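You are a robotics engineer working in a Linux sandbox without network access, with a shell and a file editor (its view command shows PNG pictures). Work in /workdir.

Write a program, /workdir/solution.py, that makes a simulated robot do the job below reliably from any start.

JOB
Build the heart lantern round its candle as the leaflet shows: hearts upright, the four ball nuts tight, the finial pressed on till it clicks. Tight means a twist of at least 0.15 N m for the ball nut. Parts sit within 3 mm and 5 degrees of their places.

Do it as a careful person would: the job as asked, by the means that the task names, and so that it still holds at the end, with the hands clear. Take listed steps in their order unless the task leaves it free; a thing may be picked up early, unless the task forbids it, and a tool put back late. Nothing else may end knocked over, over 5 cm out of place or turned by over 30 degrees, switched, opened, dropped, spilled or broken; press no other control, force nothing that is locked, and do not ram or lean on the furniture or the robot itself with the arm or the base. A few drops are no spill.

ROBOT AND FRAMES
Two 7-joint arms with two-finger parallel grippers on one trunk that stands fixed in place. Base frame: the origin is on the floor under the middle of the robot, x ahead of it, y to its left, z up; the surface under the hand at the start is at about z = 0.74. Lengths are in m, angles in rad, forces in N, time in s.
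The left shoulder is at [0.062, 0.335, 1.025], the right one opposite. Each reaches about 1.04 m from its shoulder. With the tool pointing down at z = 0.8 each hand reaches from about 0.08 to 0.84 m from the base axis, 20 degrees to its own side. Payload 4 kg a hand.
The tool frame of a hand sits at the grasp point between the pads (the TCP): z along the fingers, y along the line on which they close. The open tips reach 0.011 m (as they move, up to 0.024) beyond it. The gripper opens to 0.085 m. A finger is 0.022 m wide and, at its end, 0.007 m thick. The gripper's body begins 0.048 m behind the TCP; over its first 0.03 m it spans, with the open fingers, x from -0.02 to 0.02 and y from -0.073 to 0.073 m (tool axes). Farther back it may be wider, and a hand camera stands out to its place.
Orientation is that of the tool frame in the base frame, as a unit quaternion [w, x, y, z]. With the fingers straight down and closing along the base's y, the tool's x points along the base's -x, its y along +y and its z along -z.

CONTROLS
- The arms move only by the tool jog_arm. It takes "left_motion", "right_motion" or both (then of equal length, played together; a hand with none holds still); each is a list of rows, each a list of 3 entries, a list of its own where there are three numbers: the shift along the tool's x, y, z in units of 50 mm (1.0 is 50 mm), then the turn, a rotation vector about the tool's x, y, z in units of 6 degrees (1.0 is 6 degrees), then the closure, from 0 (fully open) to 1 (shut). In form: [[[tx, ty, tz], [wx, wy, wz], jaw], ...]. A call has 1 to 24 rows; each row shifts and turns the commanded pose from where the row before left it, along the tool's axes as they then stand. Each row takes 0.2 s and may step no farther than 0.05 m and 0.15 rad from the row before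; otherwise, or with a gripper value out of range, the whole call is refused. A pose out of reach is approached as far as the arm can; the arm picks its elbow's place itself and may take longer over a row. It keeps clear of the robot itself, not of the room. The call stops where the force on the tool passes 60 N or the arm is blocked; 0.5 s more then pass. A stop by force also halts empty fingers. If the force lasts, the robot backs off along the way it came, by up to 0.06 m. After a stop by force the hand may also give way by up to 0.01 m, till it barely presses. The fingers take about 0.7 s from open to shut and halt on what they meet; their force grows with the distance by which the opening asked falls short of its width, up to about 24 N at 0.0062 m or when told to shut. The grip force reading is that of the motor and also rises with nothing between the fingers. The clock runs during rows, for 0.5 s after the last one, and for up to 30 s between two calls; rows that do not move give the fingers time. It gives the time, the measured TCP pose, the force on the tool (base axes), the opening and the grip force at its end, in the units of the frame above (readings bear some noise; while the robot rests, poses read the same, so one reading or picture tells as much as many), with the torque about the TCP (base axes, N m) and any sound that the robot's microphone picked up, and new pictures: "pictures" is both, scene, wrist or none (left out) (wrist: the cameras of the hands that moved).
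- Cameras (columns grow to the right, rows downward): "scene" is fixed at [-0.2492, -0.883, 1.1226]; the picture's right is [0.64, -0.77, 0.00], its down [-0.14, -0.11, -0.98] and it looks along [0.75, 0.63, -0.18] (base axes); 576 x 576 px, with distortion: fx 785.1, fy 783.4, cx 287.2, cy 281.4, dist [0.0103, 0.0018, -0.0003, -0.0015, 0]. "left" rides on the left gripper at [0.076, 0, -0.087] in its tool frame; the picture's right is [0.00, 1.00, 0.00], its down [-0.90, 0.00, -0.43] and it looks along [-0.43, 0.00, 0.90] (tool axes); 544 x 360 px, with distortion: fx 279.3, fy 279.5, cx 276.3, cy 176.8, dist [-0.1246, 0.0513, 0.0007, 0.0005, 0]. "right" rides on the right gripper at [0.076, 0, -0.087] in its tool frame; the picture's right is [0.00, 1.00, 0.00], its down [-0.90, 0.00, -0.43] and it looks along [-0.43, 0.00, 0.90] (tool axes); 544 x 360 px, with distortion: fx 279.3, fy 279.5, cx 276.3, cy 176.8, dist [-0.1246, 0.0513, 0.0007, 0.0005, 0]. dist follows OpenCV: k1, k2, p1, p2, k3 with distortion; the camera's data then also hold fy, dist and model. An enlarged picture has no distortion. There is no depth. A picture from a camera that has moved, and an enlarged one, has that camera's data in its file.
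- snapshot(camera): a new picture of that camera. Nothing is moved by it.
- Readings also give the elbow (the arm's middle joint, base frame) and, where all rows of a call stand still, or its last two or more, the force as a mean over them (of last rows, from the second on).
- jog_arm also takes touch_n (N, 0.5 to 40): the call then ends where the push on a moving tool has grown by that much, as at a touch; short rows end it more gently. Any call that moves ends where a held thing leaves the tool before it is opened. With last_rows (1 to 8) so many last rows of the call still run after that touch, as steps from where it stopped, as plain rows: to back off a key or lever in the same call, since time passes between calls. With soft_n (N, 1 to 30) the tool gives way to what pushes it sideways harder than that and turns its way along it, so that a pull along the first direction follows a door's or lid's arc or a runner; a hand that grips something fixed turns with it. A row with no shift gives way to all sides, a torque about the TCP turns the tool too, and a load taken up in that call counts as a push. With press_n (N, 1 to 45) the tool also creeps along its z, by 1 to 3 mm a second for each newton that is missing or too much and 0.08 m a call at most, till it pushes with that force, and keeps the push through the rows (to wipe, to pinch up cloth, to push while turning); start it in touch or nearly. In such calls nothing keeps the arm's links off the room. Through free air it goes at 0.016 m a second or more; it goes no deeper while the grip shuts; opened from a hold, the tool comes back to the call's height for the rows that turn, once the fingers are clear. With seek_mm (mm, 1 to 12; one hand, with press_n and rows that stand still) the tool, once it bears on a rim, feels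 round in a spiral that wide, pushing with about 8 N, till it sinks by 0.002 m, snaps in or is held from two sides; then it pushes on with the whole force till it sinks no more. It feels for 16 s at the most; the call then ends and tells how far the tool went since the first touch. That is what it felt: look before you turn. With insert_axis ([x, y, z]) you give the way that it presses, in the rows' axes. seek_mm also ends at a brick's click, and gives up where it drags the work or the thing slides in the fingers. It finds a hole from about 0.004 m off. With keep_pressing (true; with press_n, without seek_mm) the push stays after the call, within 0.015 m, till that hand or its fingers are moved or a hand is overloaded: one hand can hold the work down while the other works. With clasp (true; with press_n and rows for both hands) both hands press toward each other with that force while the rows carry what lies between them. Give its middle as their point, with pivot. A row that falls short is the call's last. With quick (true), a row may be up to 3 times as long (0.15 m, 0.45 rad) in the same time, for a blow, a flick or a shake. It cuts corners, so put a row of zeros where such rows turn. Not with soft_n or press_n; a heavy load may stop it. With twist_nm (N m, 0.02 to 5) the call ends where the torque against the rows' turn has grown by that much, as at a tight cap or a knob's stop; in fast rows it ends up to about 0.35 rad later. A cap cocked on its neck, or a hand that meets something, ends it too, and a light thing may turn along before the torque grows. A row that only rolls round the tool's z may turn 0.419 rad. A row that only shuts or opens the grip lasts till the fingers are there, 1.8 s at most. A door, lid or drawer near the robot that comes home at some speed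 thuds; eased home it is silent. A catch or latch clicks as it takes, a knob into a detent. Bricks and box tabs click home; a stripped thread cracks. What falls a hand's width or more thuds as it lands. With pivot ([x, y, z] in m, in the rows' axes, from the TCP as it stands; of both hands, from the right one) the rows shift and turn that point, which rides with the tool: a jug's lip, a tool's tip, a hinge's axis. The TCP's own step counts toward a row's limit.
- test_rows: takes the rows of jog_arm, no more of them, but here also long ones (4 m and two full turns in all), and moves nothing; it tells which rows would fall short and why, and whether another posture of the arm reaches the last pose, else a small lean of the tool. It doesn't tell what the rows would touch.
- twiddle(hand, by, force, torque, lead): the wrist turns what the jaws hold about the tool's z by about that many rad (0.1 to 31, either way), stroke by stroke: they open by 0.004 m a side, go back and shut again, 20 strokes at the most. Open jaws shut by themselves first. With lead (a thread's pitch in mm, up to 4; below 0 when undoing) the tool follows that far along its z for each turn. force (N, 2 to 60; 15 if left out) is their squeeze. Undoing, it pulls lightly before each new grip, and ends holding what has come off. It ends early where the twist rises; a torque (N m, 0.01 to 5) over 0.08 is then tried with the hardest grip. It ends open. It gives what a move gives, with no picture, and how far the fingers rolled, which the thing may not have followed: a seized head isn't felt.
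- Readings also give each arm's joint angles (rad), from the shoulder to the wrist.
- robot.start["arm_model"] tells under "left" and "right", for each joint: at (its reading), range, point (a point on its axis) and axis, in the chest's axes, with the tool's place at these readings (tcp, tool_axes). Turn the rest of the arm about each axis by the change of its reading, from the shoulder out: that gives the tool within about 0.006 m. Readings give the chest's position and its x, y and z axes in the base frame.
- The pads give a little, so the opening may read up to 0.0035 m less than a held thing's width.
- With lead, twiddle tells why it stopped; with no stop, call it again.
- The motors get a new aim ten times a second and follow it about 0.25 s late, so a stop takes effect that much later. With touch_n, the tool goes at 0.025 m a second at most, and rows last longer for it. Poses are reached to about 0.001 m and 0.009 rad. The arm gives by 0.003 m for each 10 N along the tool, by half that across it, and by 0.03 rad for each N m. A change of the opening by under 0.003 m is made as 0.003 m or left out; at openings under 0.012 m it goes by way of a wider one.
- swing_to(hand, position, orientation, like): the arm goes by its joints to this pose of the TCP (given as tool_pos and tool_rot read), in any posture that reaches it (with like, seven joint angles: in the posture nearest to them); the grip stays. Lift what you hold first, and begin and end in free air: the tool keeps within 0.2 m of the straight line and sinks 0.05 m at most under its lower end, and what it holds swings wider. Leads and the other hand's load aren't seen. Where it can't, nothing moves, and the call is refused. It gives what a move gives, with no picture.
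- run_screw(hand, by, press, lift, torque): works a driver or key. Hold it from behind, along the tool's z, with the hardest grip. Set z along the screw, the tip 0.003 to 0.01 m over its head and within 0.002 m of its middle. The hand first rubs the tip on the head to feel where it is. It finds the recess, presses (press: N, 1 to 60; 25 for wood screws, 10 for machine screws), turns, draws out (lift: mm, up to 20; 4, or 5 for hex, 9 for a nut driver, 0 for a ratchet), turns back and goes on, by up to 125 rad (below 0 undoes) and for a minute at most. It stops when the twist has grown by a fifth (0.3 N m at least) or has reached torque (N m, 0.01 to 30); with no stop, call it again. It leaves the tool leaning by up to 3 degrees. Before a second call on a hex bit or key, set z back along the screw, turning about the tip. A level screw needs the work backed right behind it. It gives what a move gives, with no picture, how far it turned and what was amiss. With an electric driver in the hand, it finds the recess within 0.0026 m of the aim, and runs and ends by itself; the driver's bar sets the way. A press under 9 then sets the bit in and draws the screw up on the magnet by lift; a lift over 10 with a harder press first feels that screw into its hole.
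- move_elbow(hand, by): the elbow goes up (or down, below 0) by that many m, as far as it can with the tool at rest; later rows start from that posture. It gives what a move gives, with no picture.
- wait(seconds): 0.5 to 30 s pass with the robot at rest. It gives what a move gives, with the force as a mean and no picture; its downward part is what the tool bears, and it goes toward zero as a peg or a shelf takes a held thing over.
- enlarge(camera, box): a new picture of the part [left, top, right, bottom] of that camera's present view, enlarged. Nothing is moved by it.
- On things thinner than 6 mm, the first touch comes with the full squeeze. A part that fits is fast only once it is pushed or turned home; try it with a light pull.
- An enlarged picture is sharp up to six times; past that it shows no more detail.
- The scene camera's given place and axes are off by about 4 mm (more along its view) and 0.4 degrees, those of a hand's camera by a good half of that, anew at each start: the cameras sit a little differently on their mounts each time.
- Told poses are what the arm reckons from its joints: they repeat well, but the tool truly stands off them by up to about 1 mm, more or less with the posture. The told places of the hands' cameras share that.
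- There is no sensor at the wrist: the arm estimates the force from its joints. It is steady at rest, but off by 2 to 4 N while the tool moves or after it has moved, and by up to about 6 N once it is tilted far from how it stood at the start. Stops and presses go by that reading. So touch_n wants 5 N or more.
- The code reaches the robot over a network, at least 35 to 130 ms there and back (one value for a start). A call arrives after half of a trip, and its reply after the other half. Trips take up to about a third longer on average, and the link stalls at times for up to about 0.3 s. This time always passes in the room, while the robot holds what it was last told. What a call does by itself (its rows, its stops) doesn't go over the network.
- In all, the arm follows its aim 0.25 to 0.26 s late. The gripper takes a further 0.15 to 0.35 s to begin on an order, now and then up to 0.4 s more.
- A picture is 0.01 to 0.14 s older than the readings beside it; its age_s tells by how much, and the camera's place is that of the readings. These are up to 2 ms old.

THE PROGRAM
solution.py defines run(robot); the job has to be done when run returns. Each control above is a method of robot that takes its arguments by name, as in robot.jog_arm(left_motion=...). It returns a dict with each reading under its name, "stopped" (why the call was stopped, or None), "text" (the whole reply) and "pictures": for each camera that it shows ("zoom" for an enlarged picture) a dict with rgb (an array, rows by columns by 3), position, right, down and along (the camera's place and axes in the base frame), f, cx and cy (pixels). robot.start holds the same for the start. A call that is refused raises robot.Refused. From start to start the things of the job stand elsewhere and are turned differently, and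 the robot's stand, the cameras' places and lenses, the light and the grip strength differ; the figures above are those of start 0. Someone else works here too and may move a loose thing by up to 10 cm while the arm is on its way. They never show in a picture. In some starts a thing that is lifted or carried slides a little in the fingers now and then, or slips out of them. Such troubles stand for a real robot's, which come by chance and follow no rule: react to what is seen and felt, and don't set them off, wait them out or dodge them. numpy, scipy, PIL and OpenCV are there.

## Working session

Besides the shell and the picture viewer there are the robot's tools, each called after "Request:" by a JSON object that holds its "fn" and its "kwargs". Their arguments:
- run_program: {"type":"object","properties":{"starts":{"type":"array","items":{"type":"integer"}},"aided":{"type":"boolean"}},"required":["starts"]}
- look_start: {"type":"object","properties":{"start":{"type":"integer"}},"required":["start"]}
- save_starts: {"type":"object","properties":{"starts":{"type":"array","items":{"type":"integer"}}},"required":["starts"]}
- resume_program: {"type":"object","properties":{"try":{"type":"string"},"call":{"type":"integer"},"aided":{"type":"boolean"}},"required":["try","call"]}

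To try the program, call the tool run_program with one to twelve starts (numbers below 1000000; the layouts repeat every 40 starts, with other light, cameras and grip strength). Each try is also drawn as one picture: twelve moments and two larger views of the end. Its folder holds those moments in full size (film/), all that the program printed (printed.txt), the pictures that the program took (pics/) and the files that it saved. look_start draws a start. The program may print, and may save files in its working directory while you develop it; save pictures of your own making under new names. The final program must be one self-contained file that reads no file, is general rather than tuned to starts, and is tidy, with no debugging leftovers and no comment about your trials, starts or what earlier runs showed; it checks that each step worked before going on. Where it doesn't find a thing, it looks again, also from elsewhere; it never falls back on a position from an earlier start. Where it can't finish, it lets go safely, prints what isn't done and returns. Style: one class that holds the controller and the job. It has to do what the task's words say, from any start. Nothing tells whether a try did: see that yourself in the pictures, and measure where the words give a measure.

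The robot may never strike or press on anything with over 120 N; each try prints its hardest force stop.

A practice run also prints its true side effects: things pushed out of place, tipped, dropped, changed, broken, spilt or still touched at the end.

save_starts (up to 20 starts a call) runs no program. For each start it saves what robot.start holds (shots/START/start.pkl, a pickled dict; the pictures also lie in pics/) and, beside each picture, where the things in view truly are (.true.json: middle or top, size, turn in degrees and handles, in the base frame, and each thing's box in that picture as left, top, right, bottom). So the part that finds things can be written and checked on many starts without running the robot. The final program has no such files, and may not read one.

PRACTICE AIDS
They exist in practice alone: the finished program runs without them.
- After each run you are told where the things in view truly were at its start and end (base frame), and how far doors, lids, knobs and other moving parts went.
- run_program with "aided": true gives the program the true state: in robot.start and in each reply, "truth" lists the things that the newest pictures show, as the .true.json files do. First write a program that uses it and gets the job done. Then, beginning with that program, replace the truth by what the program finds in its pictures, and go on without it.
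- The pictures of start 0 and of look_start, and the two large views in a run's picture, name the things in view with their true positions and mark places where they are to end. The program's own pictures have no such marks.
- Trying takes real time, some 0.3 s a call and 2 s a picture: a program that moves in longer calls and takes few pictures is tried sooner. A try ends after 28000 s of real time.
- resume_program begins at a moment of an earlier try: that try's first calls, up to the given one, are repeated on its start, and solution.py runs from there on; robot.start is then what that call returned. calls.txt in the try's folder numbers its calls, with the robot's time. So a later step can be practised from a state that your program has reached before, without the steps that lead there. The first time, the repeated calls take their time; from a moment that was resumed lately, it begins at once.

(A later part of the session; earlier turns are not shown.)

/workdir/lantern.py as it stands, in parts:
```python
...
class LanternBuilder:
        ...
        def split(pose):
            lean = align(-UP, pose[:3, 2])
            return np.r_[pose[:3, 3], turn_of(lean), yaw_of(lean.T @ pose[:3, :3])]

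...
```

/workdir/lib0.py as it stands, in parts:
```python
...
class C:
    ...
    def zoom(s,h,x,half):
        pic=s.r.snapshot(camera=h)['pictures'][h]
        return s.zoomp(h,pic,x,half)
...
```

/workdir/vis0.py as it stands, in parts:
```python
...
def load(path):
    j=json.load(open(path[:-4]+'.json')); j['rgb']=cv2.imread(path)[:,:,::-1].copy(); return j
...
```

Request:
{"fn": "run_program", "kwargs": {"starts": [456,459,453,402,404,407,410,414,418,421,426,430]}}

```text
start 456: the program ran to its end; ended at 1791 s after 571 calls; force stops 0; side effects: none; picture: runs/061_start456/film.png
truly, at the start (base frame, m): lantern base middle [0.673, 0.062, 0.749], turned -93.0 degrees; corner post middle [0.745, 0.487, 0.821], turned -90.0 degrees; red heart panel middle [0.77, -0.113, 0.807], turned -85.0 degrees; corner post middle [0.745, 0.429, 0.821], turned -90.0 degrees; pink heart panel middle [0.781, -0.241, 0.807], turned -85.0 degrees; corner post middle [0.745, 0.371, 0.821], turned -90.0 degrees; red heart panel middle [0.726, -0.246, 0.807], turned -85.0 degrees; corner post middle [0.745, 0.313, 0.821], turned -90.0 degrees; pink heart panel middle [0.715, -0.118, 0.807], turned -85.0 degrees; gold candle cup middle [0.65, 0.4, 0.769], turned -90.0 degrees; battery pillar candle middle [0.827, 0.472, 0.784], turned 3.0 degrees; lantern roof middle [0.589, -0.194, 0.787], turned -85.0 degrees; ball nut middle [0.471, 0.447, 0.751], turned -5.0 degrees; ball nut middle [0.599, 0.308, 0.766], turned -79.0 degrees; ball nut middle [0.691, 0.286, 0.766], turned 36.0 degrees; ball nut middle [0.751, 0.568, 0.751], turned 136.0 degrees
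truly, at the end (base frame, m): lantern base middle [0.529, 0.034, 0.749], turned -94.0 degrees; corner post middle [0.477, 0.093, 0.824], turned 82.0 degrees; red heart panel middle [0.473, 0.037, 0.822], turned -93.0 degrees; corner post middle [0.587, 0.085, 0.824], turned -8.0 degrees; pink heart panel middle [0.533, 0.089, 0.822], turned 177.0 degrees; corner post middle [0.58, -0.024, 0.824], turned -98.0 degrees; red heart panel middle [0.583, 0.03, 0.822], turned -93.0 degrees; corner post middle [0.47, -0.017, 0.824], turned 172.0 degrees; pink heart panel middle [0.525, -0.021, 0.822], turned -3.0 degrees; gold candle cup middle [0.528, 0.034, 0.759], turned 177.0 degrees; battery pillar candle middle [0.528, 0.034, 0.793], turned -36.0 degrees; lantern roof middle [0.529, 0.034, 0.905], turned -94.0 degrees; ball nut middle [0.587, 0.085, 0.907], turned 47.0 degrees; ball nut middle [0.47, -0.017, 0.907], turned -28.0 degrees; ball nut middle [0.58, -0.024, 0.907], turned 87.0 degrees; ball nut middle [0.477, 0.093, 0.907], turned 126.0 degrees
The lantern is built.

start 459: the program ran to its end; ended at 2115 s after 703 calls; force stops 0; side effects: none; picture: runs/061_start459/film.png
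truly, at the start (base frame, m): lantern base middle [0.598, -0.151, 0.749], turned 107.0 degrees; corner post middle [0.679, 0.327, 0.821], turned -92.0 degrees; red heart panel middle [0.712, -0.342, 0.807], turned -79.0 degrees; corner post middle [0.677, 0.269, 0.821], turned -92.0 degrees; pink heart panel middle [0.736, -0.468, 0.807], turned -79.0 degrees; corner post middle [0.676, 0.211, 0.821], turned -92.0 degrees; red heart panel middle [0.682, -0.478, 0.807], turned -79.0 degrees; corner post middle [0.674, 0.153, 0.821], turned -92.0 degrees; pink heart panel middle [0.658, -0.352, 0.807], turned -79.0 degrees; gold candle cup middle [0.581, 0.243, 0.769], turned -92.0 degrees; battery pillar candle middle [0.511, 0.006, 0.784], turned -160.0 degrees; lantern roof middle [0.54, -0.44, 0.787], turned -79.0 degrees; ball nut middle [0.408, 0.278, 0.751], turned -2.0 degrees; ball nut middle [0.588, 0.002, 0.751], turned -40.0 degrees; ball nut middle [0.435, 0.101, 0.751], turned 134.0 degrees; ball nut middle [0.636, 0.37, 0.751], turned -48.0 degrees
truly, at the end (base frame, m): lantern base middle [0.491, -0.001, 0.749], turned 88.0 degrees; corner post middle [0.438, 0.056, 0.824], turned 84.0 degrees; red heart panel middle [0.436, 0.001, 0.822], turned 89.0 degrees; corner post middle [0.548, 0.052, 0.824], turned -5.0 degrees; pink heart panel middle [0.492, 0.054, 0.822], turned 178.0 degrees; corner post middle [0.544, -0.058, 0.824], turned -96.0 degrees; red heart panel middle [0.546, -0.004, 0.822], turned 88.0 degrees; corner post middle [0.434, -0.054, 0.824], turned 175.0 degrees; pink heart panel middle [0.488, -0.056, 0.822], turned -2.0 degrees; gold candle cup middle [0.491, -0.001, 0.759], turned -94.0 degrees; battery pillar candle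 middle [0.491, -0.002, 0.793], turned -163.0 degrees; lantern roof middle [0.49, -0.001, 0.905], turned -92.0 degrees; ball nut middle [0.544, -0.058, 0.907], turned 66.0 degrees; ball nut middle [0.434, -0.054, 0.907], turned 45.0 degrees; ball nut middle [0.438, 0.056, 0.907], turned -98.0 degrees; ball nut middle [0.548, 0.052, 0.907], turned -71.0 degrees
The lantern is built.

start 453: the program ran to its end; ended at 1837 s after 616 calls; force stops 0; side effects: none; picture: runs/061_start453/film.png
truly, at the start (base frame, m): lantern base middle [0.695, -0.098, 0.749], turned 11.0 degrees; corner post middle [0.745, 0.337, 0.821], turned -90.0 degrees; red heart panel middle [0.758, -0.307, 0.807], turned -84.0 degrees; corner post middle [0.745, 0.279, 0.821], turned -90.0 degrees; pink heart panel middle [0.772, -0.435, 0.807], turned -84.0 degrees; corner post middle [0.745, 0.221, 0.821], turned -90.0 degrees; red heart panel middle [0.717, -0.441, 0.807], turned -84.0 degrees; corner post middle [0.745, 0.163, 0.821], turned -90.0 degrees; pink heart panel middle [0.703, -0.314, 0.807], turned -84.0 degrees; gold candle cup middle [0.65, 0.25, 0.769], turned -90.0 degrees; battery pillar candle middle [0.65, 0.33, 0.799], turned -90.0 degrees; lantern roof middle [0.579, -0.392, 0.787], turned -84.0 degrees; ball nut middle [0.707, 0.227, 0.766], turned -153.0 degrees; ball nut middle [0.681, 0.404, 0.751], turned 176.0 degrees; ball nut middle [0.528, -0.12, 0.751], turned -147.0 degrees; ball nut middle [0.807, 0.161, 0.751], turned -117.0 degrees
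truly, at the end (base frame, m): lantern base middle [0.528, 0.001, 0.749], turned -1.0 degrees; corner post middle [0.474, 0.057, 0.824], turned 85.0 degrees; red heart panel middle [0.473, 0.002, 0.822], turned 89.0 degrees; corner post middle [0.584, 0.054, 0.824], turned -5.0 degrees; pink heart panel middle [0.53, 0.056, 0.822], turned 179.0 degrees; corner post middle [0.581, -0.056, 0.824], turned -95.0 degrees; red heart panel middle [0.583, -0.001, 0.822], turned 89.0 degrees; corner post middle [0.472, -0.053, 0.824], turned 175.0 degrees; pink heart panel middle [0.526, -0.054, 0.822], turned -1.0 degrees; gold candle cup middle [0.528, 0.001, 0.759], turned -91.0 degrees; battery pillar candle middle [0.528, 0.001, 0.793], turned -117.0 degrees; lantern roof middle [0.527, 0.001, 0.905], turned -91.0 degrees; ball nut middle [0.581, -0.056, 0.907], turned -84.0 degrees; ball nut middle [0.474, 0.057, 0.907], turned -175.0 degrees; ball nut middle [0.472, -0.053, 0.907], turned -45.0 degrees; ball nut middle [0.584, 0.054, 0.907], turned -52.0 degrees
The lantern is built.

start 402: the program ran to its end; ended at 1737 s after 592 calls; force stops 0; side effects: none; picture: runs/061_start402/film.png
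truly, at the start (base frame, m): lantern base middle [0.515, -0.033, 0.749], turned -3.0 degrees; corner post middle [0.658, 0.382, 0.821], turned -91.0 degrees; red heart panel middle [0.658, -0.237, 0.807], turned -77.0 degrees; corner post middle [0.657, 0.324, 0.821], turned -91.0 degrees; pink heart panel middle [0.685, -0.362, 0.807], turned -77.0 degrees; corner post middle [0.657, 0.266, 0.821], turned -91.0 degrees; red heart panel middle [0.632, -0.374, 0.807], turned -77.0 degrees; corner post middle [0.656, 0.208, 0.821], turned -91.0 degrees; pink heart panel middle [0.604, -0.249, 0.807], turned -77.0 degrees; gold candle cup middle [0.562, 0.296, 0.769], turned -91.0 degrees; battery pillar candle middle [0.547, 0.091, 0.784], turned 142.0 degrees; lantern roof middle [0.489, -0.34, 0.787], turned -77.0 degrees; ball nut middle [0.613, 0.473, 0.751], turned -176.0 degrees; ball nut middle [0.696, 0.078, 0.751], turned -69.0 degrees; ball nut middle [0.554, 0.373, 0.766], turned -88.0 degrees; ball nut middle [0.365, 0.171, 0.751], turned 138.0 degrees
truly, at the end (base frame, m): lantern base middle [0.492, 0.012, 0.749], turned -2.0 degrees; corner post middle [0.438, 0.068, 0.824], turned 85.0 degrees; red heart panel middle [0.437, 0.013, 0.822], turned 89.0 degrees; corner post middle [0.548, 0.065, 0.824], turned -4.0 degrees; pink heart panel middle [0.493, 0.067, 0.822], turned 179.0 degrees; corner post middle [0.545, -0.045, 0.825], turned -95.0 degrees; red heart panel middle [0.547, 0.01, 0.822], turned 89.0 degrees; corner post middle [0.435, -0.041, 0.825], turned 175.0 degrees; pink heart panel middle [0.49, -0.043, 0.822], turned -1.0 degrees; gold candle cup middle [0.492, 0.012, 0.759], turned -92.0 degrees; battery pillar candle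 middle [0.491, 0.012, 0.793], turned 140.0 degrees; lantern roof middle [0.491, 0.012, 0.905], turned -91.0 degrees; ball nut middle [0.438, 0.068, 0.907], turned -142.0 degrees; ball nut middle [0.545, -0.045, 0.907], turned 44.0 degrees; ball nut middle [0.548, 0.065, 0.907], turned -15.0 degrees; ball nut middle [0.435, -0.041, 0.907], turned -135.0 degrees
The lantern is built.

start 404: the program ran to its end; ended at 1962 s after 701 calls; force stops 0; side effects: none; picture: runs/061_start404/film.png
truly, at the start (base frame, m): lantern base middle [0.559, -0.103, 0.749], turned -169.0 degrees; corner post middle [0.645, 0.337, 0.821], turned -90.0 degrees; red heart panel middle [0.673, -0.339, 0.807], turned -94.0 degrees; corner post middle [0.645, 0.279, 0.821], turned -90.0 degrees; pink heart panel middle [0.664, -0.466, 0.807], turned -94.0 degrees; corner post middle [0.645, 0.221, 0.821], turned -90.0 degrees; red heart panel middle [0.609, -0.462, 0.807], turned -94.0 degrees; corner post middle [0.645, 0.163, 0.821], turned -90.0 degrees; pink heart panel middle [0.619, -0.334, 0.807], turned -94.0 degrees; gold candle cup middle [0.55, 0.25, 0.769], turned -90.0 degrees; battery pillar candle middle [0.55, 0.33, 0.799], turned -90.0 degrees; lantern roof middle [0.482, -0.388, 0.787], turned -94.0 degrees; ball nut middle [0.45, 0.423, 0.751], turned -118.0 degrees; ball nut middle [0.377, 0.381, 0.751], turned 28.0 degrees; ball nut middle [0.492, 0.104, 0.751], turned -57.0 degrees; ball nut middle [0.421, 0.003, 0.751], turned -136.0 degrees
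truly, at the end (base frame, m): lantern base middle [0.493, -0.007, 0.749], turned 179.0 degrees; corner post middle [0.439, 0.048, 0.824], turned 86.0 degrees; red heart panel middle [0.438, -0.007, 0.822], turned -90.0 degrees; corner post middle [0.549, 0.047, 0.824], turned -4.0 degrees; pink heart panel middle [0.493, 0.048, 0.822], turned 180.0 degrees; corner post middle [0.548, -0.063, 0.824], turned -94.0 degrees; red heart panel middle [0.548, -0.008, 0.822], turned 90.0 degrees; corner post middle [0.438, -0.061, 0.824], turned 176.0 degrees; pink heart panel middle [0.493, -0.062, 0.822], turned 0.0 degrees; gold candle cup middle [0.494, -0.008, 0.759], turned -91.0 degrees; battery pillar candle middle [0.494, -0.007, 0.793], turned -121.0 degrees; lantern roof middle [0.493, -0.007, 0.905], turned -90.0 degrees; ball nut middle [0.439, 0.048, 0.907], turned -77.0 degrees; ball nut middle [0.549, 0.047, 0.907], turned 97.0 degrees; ball nut middle [0.438, -0.061, 0.907], turned 57.0 degrees; ball nut middle [0.548, -0.063, 0.907], turned -37.0 degrees
The lantern is built.

start 407: the program ran to its end; ended at 1868 s after 625 calls; force stops 0; side effects: none; picture: runs/061_start407/film.png
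truly, at the start (base frame, m): lantern base middle [0.645, 0.076, 0.749], turned -1.0 degrees; corner post middle [0.726, 0.449, 0.821], turned -89.0 degrees; red heart panel middle [0.738, -0.191, 0.807], turned -91.0 degrees; corner post middle [0.727, 0.391, 0.821], turned -89.0 degrees; pink heart panel middle [0.735, -0.319, 0.807], turned -91.0 degrees; corner post middle [0.728, 0.333, 0.821], turned -89.0 degrees; red heart panel middle [0.68, -0.317, 0.807], turned -91.0 degrees; corner post middle [0.729, 0.275, 0.821], turned -89.0 degrees; pink heart panel middle [0.683, -0.189, 0.807], turned -91.0 degrees; gold candle cup middle [0.633, 0.36, 0.769], turned -89.0 degrees; battery pillar candle middle [0.631, 0.44, 0.799], turned -89.0 degrees; lantern roof middle [0.549, -0.25, 0.787], turned -91.0 degrees; ball nut middle [0.56, 0.509, 0.751], turned -13.0 degrees; ball nut middle [0.494, 0.376, 0.766], turned -33.0 degrees; ball nut middle [0.577, 0.436, 0.766], turned 143.0 degrees; ball nut middle [0.45, 0.305, 0.751], turned 74.0 degrees
truly, at the end (base frame, m): lantern base middle [0.505, 0.001, 0.749], turned -2.0 degrees; corner post middle [0.452, 0.058, 0.824], turned 85.0 degrees; red heart panel middle [0.45, 0.003, 0.822], turned -92.0 degrees; corner post middle [0.561, 0.054, 0.824], turned -5.0 degrees; pink heart panel middle [0.506, 0.056, 0.822], turned 178.0 degrees; corner post middle [0.558, -0.056, 0.824], turned -96.0 degrees; red heart panel middle [0.56, -0.001, 0.822], turned -91.0 degrees; corner post middle [0.448, -0.052, 0.824], turned 175.0 degrees; pink heart panel middle [0.503, -0.054, 0.822], turned -2.0 degrees; gold candle cup middle [0.505, 0.001, 0.759], turned 179.0 degrees; battery pillar candle middle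 [0.505, 0.0, 0.793], turned -151.0 degrees; lantern roof middle [0.504, 0.0, 0.905], turned -92.0 degrees; ball nut middle [0.452, 0.058, 0.907], turned -20.0 degrees; ball nut middle [0.558, -0.056, 0.907], turned 22.0 degrees; ball nut middle [0.561, 0.054, 0.907], turned -164.0 degrees; ball nut middle [0.448, -0.052, 0.907], turned -69.0 degrees
The lantern is built.

start 410: the program ran to its end; ended at 2111 s after 780 calls; force stops 0; side effects: none; picture: runs/061_start410/film.png
truly, at the start (base frame, m): lantern base middle [0.67, -0.092, 0.749], turned 94.0 degrees; corner post middle [0.717, 0.356, 0.821], turned -94.0 degrees; red heart panel middle [0.783, -0.323, 0.807], turned -90.0 degrees; corner post middle [0.713, 0.298, 0.821], turned -94.0 degrees; pink heart panel middle [0.783, -0.451, 0.807], turned -90.0 degrees; corner post middle [0.709, 0.241, 0.821], turned -94.0 degrees; red heart panel middle [0.728, -0.451, 0.807], turned -90.0 degrees; corner post middle [0.704, 0.183, 0.821], turned -94.0 degrees; pink heart panel middle [0.728, -0.323, 0.807], turned -90.0 degrees; gold candle cup middle [0.616, 0.277, 0.769], turned -94.0 degrees; battery pillar candle middle [0.622, 0.356, 0.799], turned -94.0 degrees; lantern roof middle [0.596, -0.386, 0.787], turned -90.0 degrees; ball nut middle [0.512, 0.03, 0.751], turned 121.0 degrees; ball nut middle [0.746, 0.112, 0.751], turned -149.0 degrees; ball nut middle [0.806, 0.354, 0.751], turned -107.0 degrees; ball nut middle [0.506, 0.429, 0.751], turned 88.0 degrees
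truly, at the end (base frame, m): lantern base middle [0.531, 0.001, 0.749], turned 89.0 degrees; corner post middle [0.477, 0.057, 0.824], turned 86.0 degrees; red heart panel middle [0.476, 0.001, 0.822], turned 90.0 degrees; corner post middle [0.587, 0.055, 0.824], turned -4.0 degrees; pink heart panel middle [0.532, 0.056, 0.822], turned 180.0 degrees; corner post middle [0.585, -0.055, 0.824], turned -94.0 degrees; corner post middle [0.476, -0.054, 0.824], turned 176.0 degrees; pink heart panel middle [0.531, -0.054, 0.822], turned 0.0 degrees; gold candle cup middle [0.532, 0.001, 0.759], turned -95.0 degrees; battery pillar candle middle [0.532, 0.0, 0.793], turned -125.0 degrees; lantern roof middle [0.532, 0.001, 0.905], turned -90.0 degrees; ball nut middle [0.585, -0.055, 0.907], turned -162.0 degrees; ball nut middle [0.476, -0.054, 0.907], turned -87.0 degrees; ball nut middle [0.477, 0.057, 0.907], turned -53.0 degrees; ball nut middle [0.587, 0.055, 0.907], turned -62.0 degrees; heart finial middle [0.532, 0.001, 0.936], turned 88.0 degrees
The lantern is built.

start 414: the program ran to its end; ended at 1770 s after 600 calls; force stops 0; side effects: none; picture: runs/061_start414/film.png
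truly, at the start (base frame, m): lantern base middle [0.698, 0.018, 0.749], turned -109.0 degrees; corner post middle [0.745, 0.437, 0.821], turned -90.0 degrees; red heart panel middle [0.746, -0.165, 0.807], turned -79.0 degrees; corner post middle [0.745, 0.379, 0.821], turned -90.0 degrees; pink heart panel middle [0.77, -0.291, 0.807], turned -79.0 degrees; corner post middle [0.745, 0.321, 0.821], turned -90.0 degrees; red heart panel middle [0.716, -0.301, 0.807], turned -79.0 degrees; corner post middle [0.745, 0.263, 0.821], turned -90.0 degrees; pink heart panel middle [0.692, -0.176, 0.807], turned -79.0 degrees; gold candle cup middle [0.65, 0.35, 0.769], turned -90.0 degrees; battery pillar candle middle [0.65, 0.43, 0.799], turned -90.0 degrees; lantern roof middle [0.575, -0.264, 0.787], turned -79.0 degrees; ball nut middle [0.664, 0.163, 0.751], turned -175.0 degrees; ball nut middle [0.542, 0.501, 0.751], turned 155.0 degrees; ball nut middle [0.481, 0.465, 0.751], turned 79.0 degrees; ball nut middle [0.46, 0.139, 0.751], turned 165.0 degrees
truly, at the end (base frame, m): lantern base middle [0.525, 0.0, 0.749], turned -93.0 degrees; corner post middle [0.472, 0.058, 0.824], turned 84.0 degrees; corner post middle [0.582, 0.052, 0.824], turned -6.0 degrees; pink heart panel middle [0.527, 0.055, 0.822], turned 178.0 degrees; corner post middle [0.577, -0.058, 0.824], turned -97.0 degrees; corner post middle [0.467, -0.052, 0.824], turned 174.0 degrees; pink heart panel middle [0.522, -0.055, 0.822], turned -2.0 degrees; gold candle cup middle [0.525, 0.0, 0.759], turned 177.0 degrees; battery pillar candle middle [0.524, -0.001, 0.793], turned -123.0 degrees; lantern roof middle [0.524, 0.0, 0.905], turned -93.0 degrees; ball nut middle [0.467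, -0.052, 0.907], turned -104.0 degrees; ball nut middle [0.472, 0.058, 0.907], turned 153.0 degrees; ball nut middle [0.582, 0.052, 0.907], turned 153.0 degrees; ball nut middle [0.577, -0.058, 0.907], turned -126.0 degrees; heart finial middle [0.524, 0.0, 0.936], turned 86.0 degrees; post board middle [0.645, 0.35, 0.747], turned -90.0 degrees
The lantern is built.

start 418: the program ran to its end; ended at 1737 s after 602 calls; force stops 0; side effects: none; picture: runs/061_start418/film.png
truly, at the start (base frame, m): lantern base middle [0.576, -0.009, 0.749], turned 96.0 degrees; corner post middle [0.617, 0.493, 0.821], turned -84.0 degrees; red heart panel middle [0.682, -0.228, 0.807], turned -97.0 degrees; corner post middle [0.623, 0.435, 0.821], turned -84.0 degrees; pink heart panel middle [0.667, -0.355, 0.807], turned -97.0 degrees; corner post middle [0.629, 0.378, 0.821], turned -84.0 degrees; red heart panel middle [0.612, -0.348, 0.807], turned -97.0 degrees; corner post middle [0.635, 0.32, 0.821], turned -84.0 degrees; pink heart panel middle [0.628, -0.221, 0.807], turned -97.0 degrees; gold candle cup middle [0.532, 0.397, 0.769], turned -84.0 degrees; battery pillar candle middle [0.401, 0.171, 0.784], turned 29.0 degrees; lantern roof middle [0.489, -0.269, 0.787], turned -97.0 degrees; ball nut middle [0.37, 0.417, 0.751], turned 128.0 degrees; ball nut middle [0.469, 0.458, 0.766], turned 168.0 degrees; ball nut middle [0.536, 0.177, 0.751], turned -47.0 degrees; ball nut middle [0.479, 0.344, 0.766], turned 177.0 degrees
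truly, at the end (base frame, m): lantern base middle [0.506, -0.001, 0.749], turned 89.0 degrees; corner post middle [0.452, 0.055, 0.825], turned 85.0 degrees; red heart panel middle [0.451, 0.0, 0.822], turned -90.0 degrees; corner post middle [0.562, 0.052, 0.825], turned -3.0 degrees; pink heart panel middle [0.507, 0.054, 0.822], turned 179.0 degrees; corner post middle [0.56, -0.057, 0.825], turned -95.0 degrees; red heart panel middle [0.561, -0.002, 0.822], turned -91.0 degrees; corner post middle [0.45, -0.055, 0.824], turned 175.0 degrees; pink heart panel middle [0.505, -0.056, 0.822], turned -1.0 degrees; gold candle cup middle [0.506, -0.002, 0.759], turned 3.0 degrees; battery pillar candle middle [0.507, -0.002, 0.793], turned 24.0 degrees; lantern roof middle [0.505, -0.001, 0.905], turned -91.0 degrees; ball nut middle [0.562, 0.052, 0.907], turned -161.0 degrees; ball nut middle [0.452, 0.055, 0.907], turned -153.0 degrees; ball nut middle [0.45, -0.055, 0.907], turned 24.0 degrees; ball nut middle [0.56, -0.057, 0.907], turned -132.0 degrees
The lantern is built.

start 421: the program ran to its end; ended at 1679 s after 570 calls; force stops 0; side effects: none; picture: runs/061_start421/film.png
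truly, at the start (base frame, m): lantern base middle [0.653, -0.086, 0.749], turned 74.0 degrees; corner post middle [0.701, 0.292, 0.821], turned -92.0 degrees; red heart panel middle [0.734, -0.346, 0.807], turned -97.0 degrees; corner post middle [0.699, 0.234, 0.821], turned -92.0 degrees; pink heart panel middle [0.718, -0.473, 0.807], turned -97.0 degrees; corner post middle [0.697, 0.176, 0.821], turned -92.0 degrees; red heart panel middle [0.664, -0.466, 0.807], turned -97.0 degrees; corner post middle [0.695, 0.118, 0.821], turned -92.0 degrees; pink heart panel middle [0.68, -0.339, 0.807], turned -97.0 degrees; gold candle cup middle [0.603, 0.208, 0.769], turned -92.0 degrees; battery pillar candle middle [0.606, 0.288, 0.799], turned -92.0 degrees; lantern roof middle [0.541, -0.386, 0.787], turned -97.0 degrees; ball nut middle [0.414, 0.295, 0.751], turned 154.0 degrees; ball nut middle [0.476, 0.266, 0.766], turned 75.0 degrees; ball nut middle [0.467, -0.083, 0.751], turned -10.0 degrees; ball nut middle [0.444, 0.362, 0.751], turned -10.0 degrees
truly, at the end (base frame, m): lantern base middle [0.494, -0.009, 0.749], turned 90.0 degrees; corner post middle [0.439, 0.046, 0.824], turned 86.0 degrees; red heart panel middle [0.439, -0.009, 0.822], turned -90.0 degrees; corner post middle [0.549, 0.045, 0.824], turned -4.0 degrees; pink heart panel middle [0.494, 0.046, 0.822], turned -180.0 degrees; corner post middle [0.548, -0.065, 0.824], turned -94.0 degrees; corner post middle [0.438, -0.064, 0.824], turned 177.0 degrees; pink heart panel middle [0.493, -0.064, 0.822], turned 0.0 degrees; gold candle cup middle [0.493, -0.01, 0.759], turned -93.0 degrees; battery pillar candle middle [0.494, -0.01, 0.793], turned -123.0 degrees; lantern roof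 middle [0.494, -0.009, 0.905], turned -90.0 degrees; ball nut middle [0.549, 0.045, 0.907], turned -134.0 degrees; ball nut middle [0.548, -0.065, 0.907], turned 142.0 degrees; ball nut middle [0.438, -0.064, 0.907], turned 84.0 degrees; ball nut middle [0.439, 0.046, 0.907], turned 43.0 degrees; heart finial middle [0.494, -0.009, 0.936], turned 88.0 degrees
The lantern is built.

start 426: the program ran to its end; ended at 1713 s after 595 calls; force stops 0; side effects: none; picture: runs/061_start426/film.png
truly, at the start (base frame, m): lantern base middle [0.561, 0.047, 0.749], turned -75.0 degrees; corner post middle [0.608, 0.44, 0.821], turned -88.0 degrees; red heart panel middle [0.674, -0.254, 0.807], turned -100.0 degrees; corner post middle [0.61, 0.382, 0.821], turned -88.0 degrees; pink heart panel middle [0.651, -0.38, 0.807], turned -100.0 degrees; corner post middle [0.612, 0.324, 0.821], turned -88.0 degrees; red heart panel middle [0.597, -0.37, 0.807], turned -100.0 degrees; corner post middle [0.613, 0.266, 0.821], turned -88.0 degrees; pink heart panel middle [0.62, -0.244, 0.807], turned -100.0 degrees; gold candle cup middle [0.516, 0.35, 0.769], turned -88.0 degrees; battery pillar candle middle [0.7, 0.159, 0.784], turned -112.0 degrees; lantern roof middle [0.479, -0.283, 0.787], turned -100.0 degrees; ball nut middle [0.361, 0.129, 0.751], turned -9.0 degrees; ball nut middle [0.425, 0.176, 0.751], turned 156.0 degrees; ball nut middle [0.412, 0.36, 0.766], turned 171.0 degrees; ball nut middle [0.526, 0.167, 0.751], turned -20.0 degrees
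truly, at the end (base frame, m): lantern base middle [0.491, 0.011, 0.749], turned -91.0 degrees; corner post middle [0.436, 0.067, 0.825], turned 86.0 degrees; red heart panel middle [0.436, 0.011, 0.822], turned -90.0 degrees; corner post middle [0.547, 0.065, 0.825], turned -4.0 degrees; pink heart panel middle [0.491, 0.066, 0.822], turned 180.0 degrees; corner post middle [0.545, -0.045, 0.824], turned -95.0 degrees; red heart panel middle [0.546, 0.01, 0.822], turned -90.0 degrees; corner post middle [0.435, -0.043, 0.825], turned 176.0 degrees; pink heart panel middle [0.49, -0.044, 0.822], turned 0.0 degrees; gold candle cup middle [0.491, 0.011, 0.759], turned -179.0 degrees; battery pillar candle middle [0.492, 0.01, 0.793], turned -143.0 degrees; lantern roof middle [0.491, 0.011, 0.905], turned -91.0 degrees; ball nut middle [0.547, 0.065, 0.907], turned 94.0 degrees; ball nut middle [0.545, -0.045, 0.907], turned -120.0 degrees; ball nut middle [0.436, 0.067, 0.907], turned -119.0 degrees; ball nut middle [0.435, -0.043, 0.907], turned 23.0 degrees
The lantern is built.

start 430: the program ran to its end; ended at 1753 s after 603 calls; force stops 0; side effects: none; picture: runs/061_start430/film.png
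truly, at the start (base frame, m): lantern base middle [0.637, -0.098, 0.749], turned 80.0 degrees; corner post middle [0.733, 0.338, 0.821], turned -93.0 degrees; red heart panel middle [0.753, -0.285, 0.807], turned -83.0 degrees; corner post middle [0.73, 0.28, 0.821], turned -93.0 degrees; pink heart panel middle [0.768, -0.412, 0.807], turned -83.0 degrees; corner post middle [0.728, 0.222, 0.821], turned -93.0 degrees; red heart panel middle [0.713, -0.419, 0.807], turned -83.0 degrees; corner post middle [0.725, 0.164, 0.821], turned -93.0 degrees; pink heart panel middle [0.699, -0.291, 0.807], turned -83.0 degrees; gold candle cup middle [0.634, 0.255, 0.769], turned -93.0 degrees; battery pillar candle middle [0.571, 0.075, 0.784], turned 99.0 degrees; lantern roof middle [0.575, -0.37, 0.787], turned -83.0 degrees; ball nut middle [0.584, 0.406, 0.751], turned 93.0 degrees; ball nut middle [0.595, 0.175, 0.766], turned 37.0 degrees; ball nut middle [0.669, 0.055, 0.751], turned -160.0 degrees; ball nut middle [0.508, 0.087, 0.751], turned 69.0 degrees
truly, at the end (base frame, m): lantern base middle [0.532, 0.0, 0.749], turned 88.0 degrees; corner post middle [0.479, 0.057, 0.824], turned 84.0 degrees; red heart panel middle [0.477, 0.002, 0.822], turned 88.0 degrees; corner post middle [0.589, 0.053, 0.824], turned -6.0 degrees; pink heart panel middle [0.534, 0.055, 0.822], turned 179.0 degrees; corner post middle [0.584, -0.057, 0.824], turned -96.0 degrees; red heart panel middle [0.587, -0.003, 0.822], turned 88.0 degrees; corner post middle [0.474, -0.053, 0.824], turned 174.0 degrees; pink heart panel middle [0.53, -0.055, 0.822], turned -2.0 degrees; gold candle cup middle [0.531, -0.001, 0.759], turned -94.0 degrees; battery pillar candle middle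 [0.532, -0.001, 0.793], turned 97.0 degrees; lantern roof middle [0.532, 0.0, 0.905], turned -92.0 degrees; ball nut middle [0.479, 0.057, 0.907], turned 87.0 degrees; ball nut middle [0.474, -0.053, 0.907], turned 97.0 degrees; ball nut middle [0.589, 0.053, 0.907], turned -67.0 degrees; ball nut middle [0.584, -0.057, 0.907], turned 122.0 degrees
The lantern is built.
```

```bash
cd /workdir && ls runs/061_start414/film; python3 -c "
from PIL import Image
print(Image.open('runs/061_start414/film.png').size)"
```

```text
00_0s.png
01_48s.png
02_102s.png
03_144s.png
04_206s.png
05_284s.png
06_439s.png
07_702s.png
08_935s.png
09_1184s.png
10_1539s.png
11_1770s.png
(1280, 1000)
```

View /workdir/runs/061_start414/film.png

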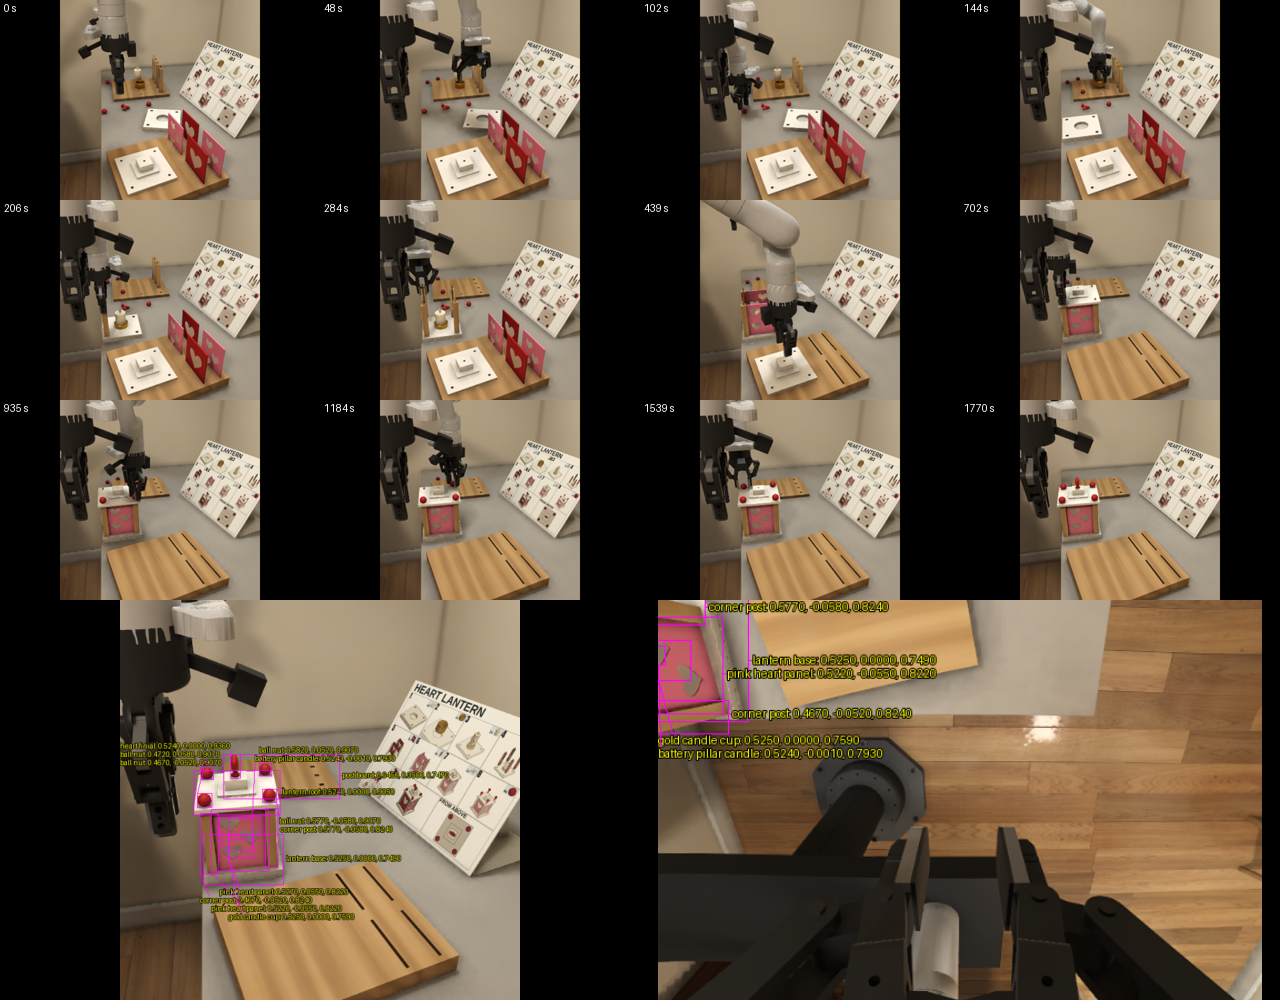

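```bash
cd /workdir && cat > t69.py <<'E'
import glob,json,cv2,numpy as np
ks=[456,459,453,402,404,407,410,414,418,421,426,430]; ims=[]
for k in ks:
    im=cv2.imread(sorted(glob.glob(f'runs/061_start{k}/film/*.png'))[-1])[:,120:520].copy(); cv2.putText(im,str(k),(5,20),0,.7,(0,255,255),2); ims.append(im)
    fs=sorted(glob.glob(f'runs/061_start{k}/pics/*zoom.json'),key=lambda f:int(f.split('/')[-1].split('_')[0]))
    d=[json.load(open(f)) for f in fs]; n=[int(f.split('/')[-1].split('_')[0]) for f in fs]; out=[]
    for i in range(8,len(d)-2):
        p=np.array([x['position'] for x in d[i:i+3]])
        if np.ptp(p[:,2])<.01 and p[0,2]>1.08 and p[2,1]-p[0,1]>.11 and p[1,1]>=p[0,1]-.001 and n[i+2]-n[i]<12: out.append((n[i],p[1].round(2).tolist()))
    print(k,out)
cv2.imwrite('v/m.png',np.vstack([np.hstack(ims[i:i+4]) for i in (0,4,8)]))
E
python3 t69.py; grep -n "def hover" -A6 src/50_find.py
```

```text
456 []
459 [(198, [0.49, 0.08, 1.22]), (252, [0.45, 0.29, 1.22]), (264, [0.64, 0.29, 1.11])]
453 []
402 [(91, [0.45, -0.03, 1.22])]
404 [(243, [0.45, -0.17, 1.22]), (269, [0.45, -0.17, 1.22]), (296, [0.45, -0.17, 1.22]), (323, [0.45, -0.17, 1.22])]
407 [(74, [0.45, -0.02, 1.22])]
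410 [(276, [0.5, -0.17, 1.22]), (306, [0.52, -0.11, 1.22]), (332, [0.45, -0.19, 1.22]), (359, [0.45, -0.19, 1.22])]
414 [(406, [0.45, 0.29, 1.22])]
418 [(93, [0.45, 0.4, 1.22])]
421 []
426 []
430 []
63:    def hover(self, hand, x, y):
64-        """Goes high over the table, with the camera straight down."""
65-        self.travel(hand, downward([x, y, 1.11], np.pi, -25.5 * DEG))
66-
67-    def sweep(self, attempt):
68-        """Pictures of the whole table, from other places with each attempt."""
69-        x, shift = ((0.56, 0), (0.48, -0.07), (0.62, -0.04))[attempt]
```

View /workdir/v/m.png

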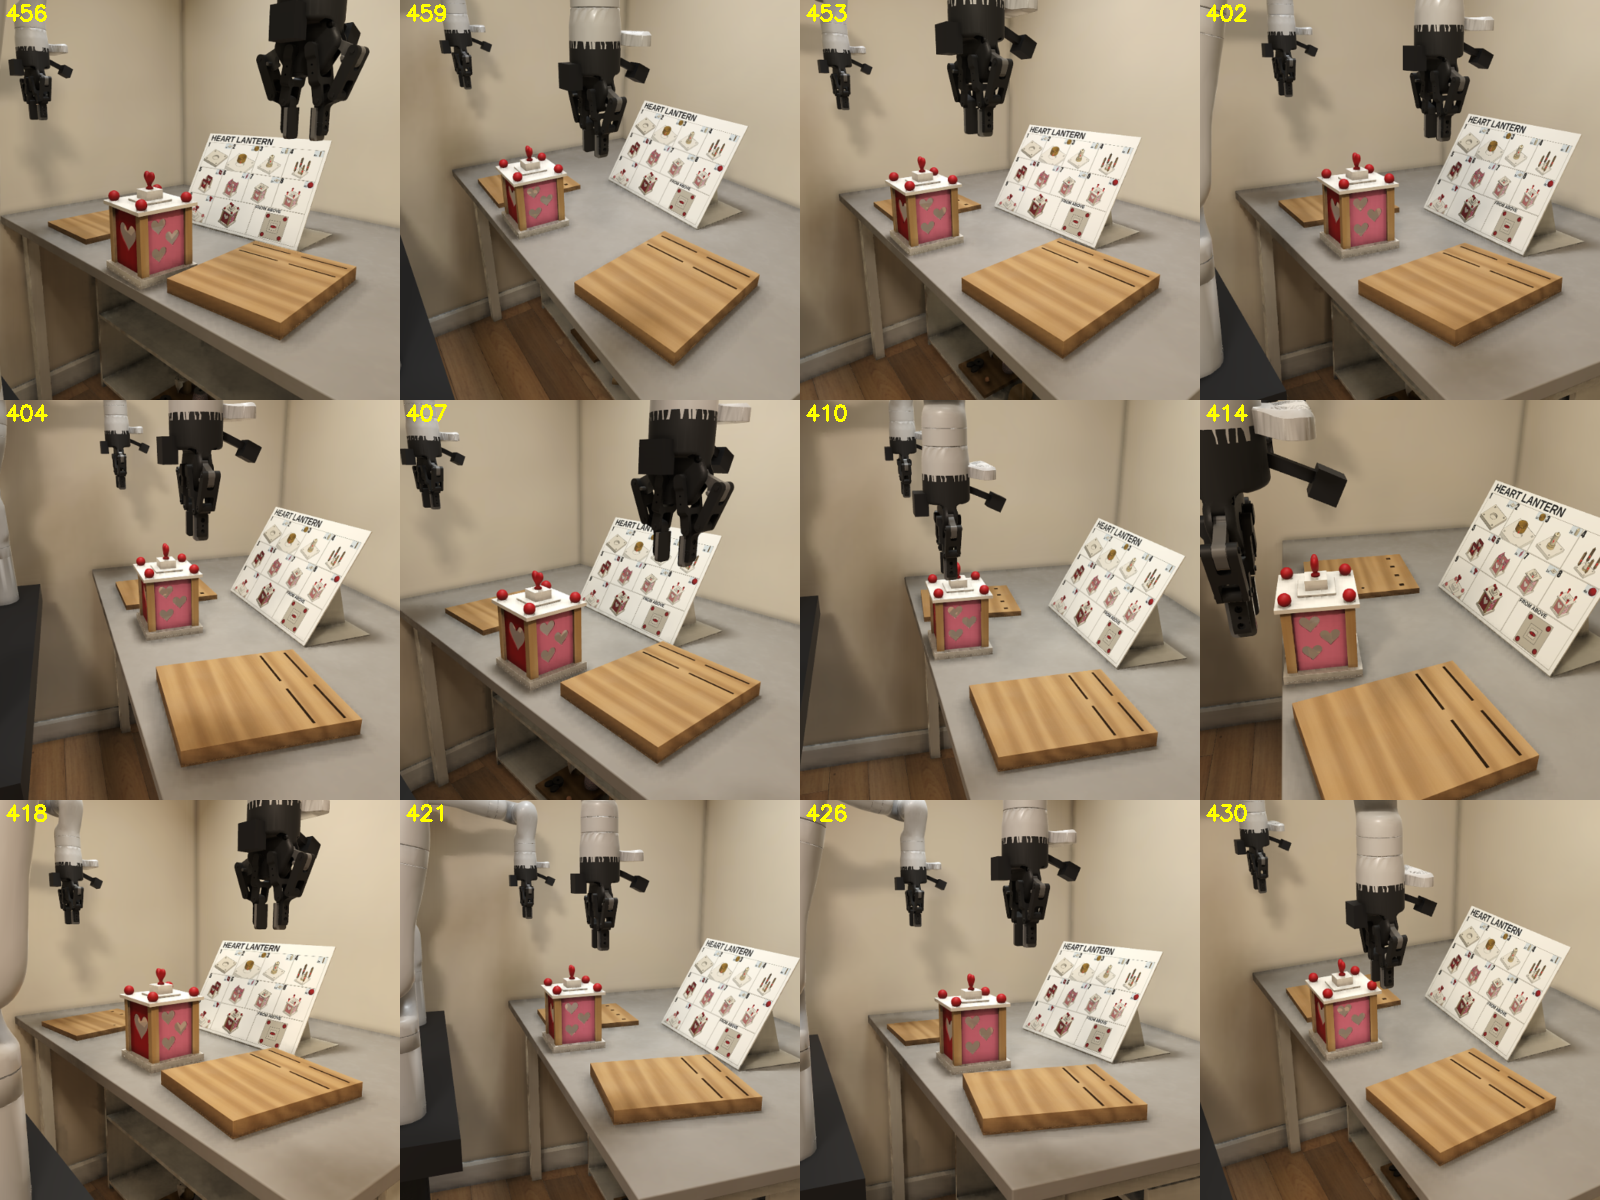

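```bash
cd /workdir && cat > t70.py <<'E'
import glob,cv2,numpy as np
rows=[]
for k,n in ((459,198),(459,252),(402,91),(404,243),(407,74),(410,276),(410,306),(414,406),(418,93)):
    fs=sorted(glob.glob(f'runs/061_start{k}/pics/*.png'),key=lambda f:int(f.split('/')[-1].split('_')[0])); ns=[int(f.split('/')[-1].split('_')[0]) for f in fs]; i=ns.index(n); row=[]
    for j in (i-3,i-2,i-1,i+1,i+4):
        im=cv2.resize(cv2.imread(fs[j]),(300,198)); cv2.putText(im,f'{k}/{ns[j]}',(5,18),0,.55,(0,255,255),2); row.append(im)
    rows.append(np.hstack(row))
cv2.imwrite('v/m.png',np.vstack(rows))
E
python3 t70.py; cmp solution.py final_061.py && echo same; grep -n "open(\|print(\|^class \|^import\|^from" solution.py; grep -n -i "trial\|debug\|start [0-9]\|earlier run" solution.py; head -30 solution.py
```

```text
same
3:from itertools import product
4:from types import SimpleNamespace
6:import cv2
7:import numpy as np
8:from scipy.ndimage import distance_transform_edt, grey_erosion, map_coordinates
9:from scipy.optimize import differential_evolution, least_squares
10:from scipy.spatial.transform import Rotation
419:class Trouble(Exception):
423:class Slip(Trouble):
427:class Stuck(Trouble):
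430:class LanternBuilder:
2120:                print(f"Stopped because {trouble}. Not done: {', '.join(name for name, *_ in self.steps())}.")
2123:            print("The lantern is built.")
822:            trial, mount = unpack(values)
824:                ((self.project(view, apply(trial, rows[:, :3]), view.told @ mount if calibrate else None)
"""Builds the heart lantern round its candle, step by step as the leaflet shows."""

from itertools import product
from types import SimpleNamespace

import cv2
import numpy as np
from scipy.ndimage import distance_transform_edt, grey_erosion, map_coordinates
from scipy.optimize import differential_evolution, least_squares
from scipy.spatial.transform import Rotation

MM = 0.001
DEG = np.pi / 180
UP = np.array([0.0, 0.0, 1.0])
TABLE = 0.74
HANDS = ("left", "right")
OTHER = {"left": "right", "right": "left"}
ALL_ROUND = np.arange(24) * np.pi / 12
QUARTERS = np.arange(4) * np.pi / 2


# ---------------------------------------------------------------- geometry

def turn(vector):
    return cv2.Rodrigues(np.array(vector, float))[0]


def turn_of(matrix):
    return Rotation.from_matrix(matrix[:3, :3]).as_rotvec()
```

View /workdir/v/m.png

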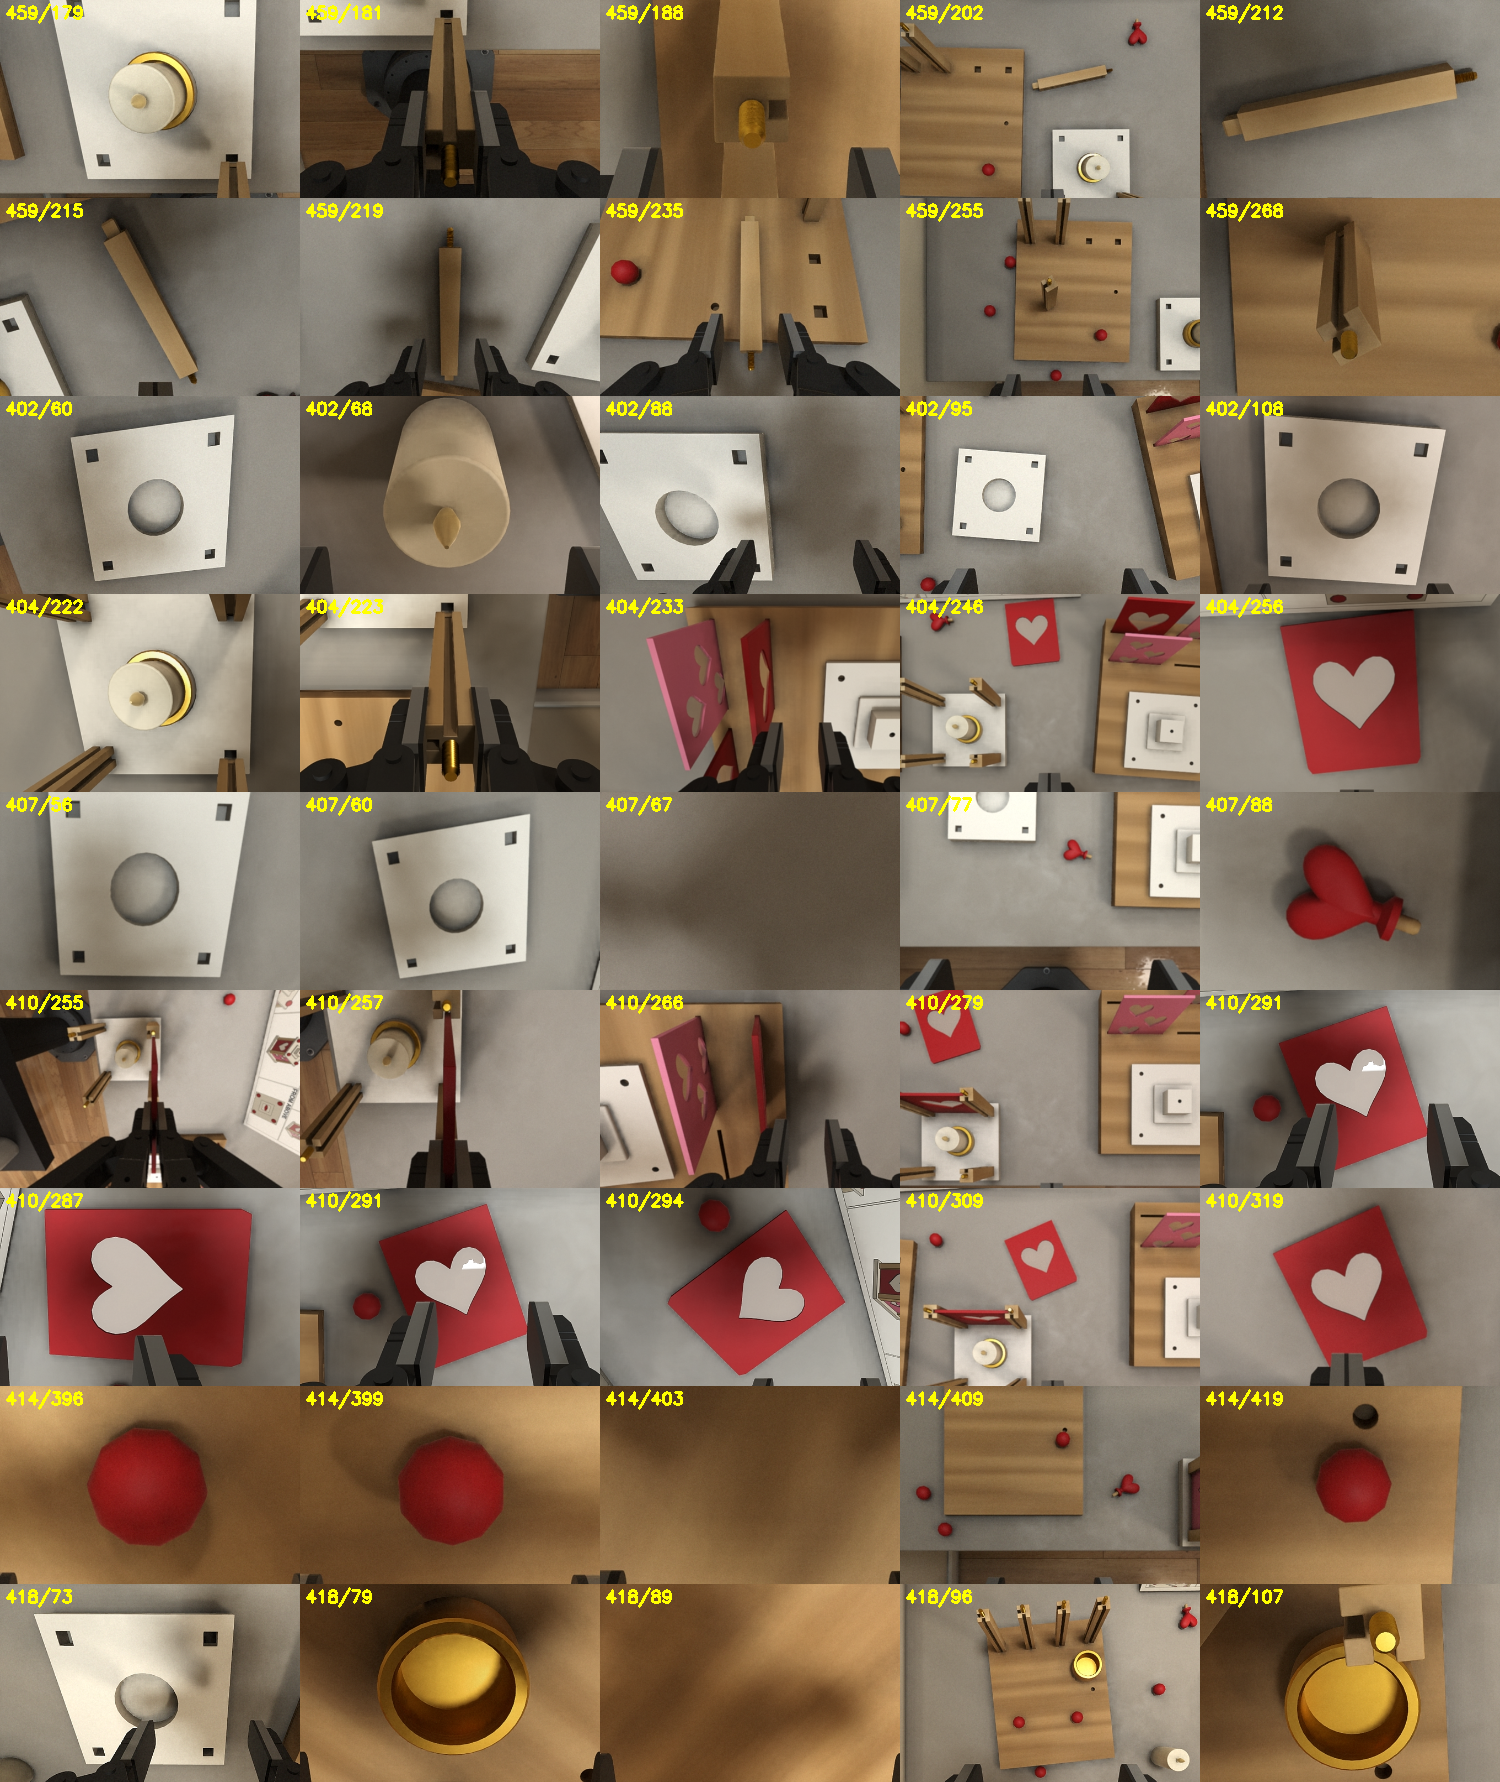

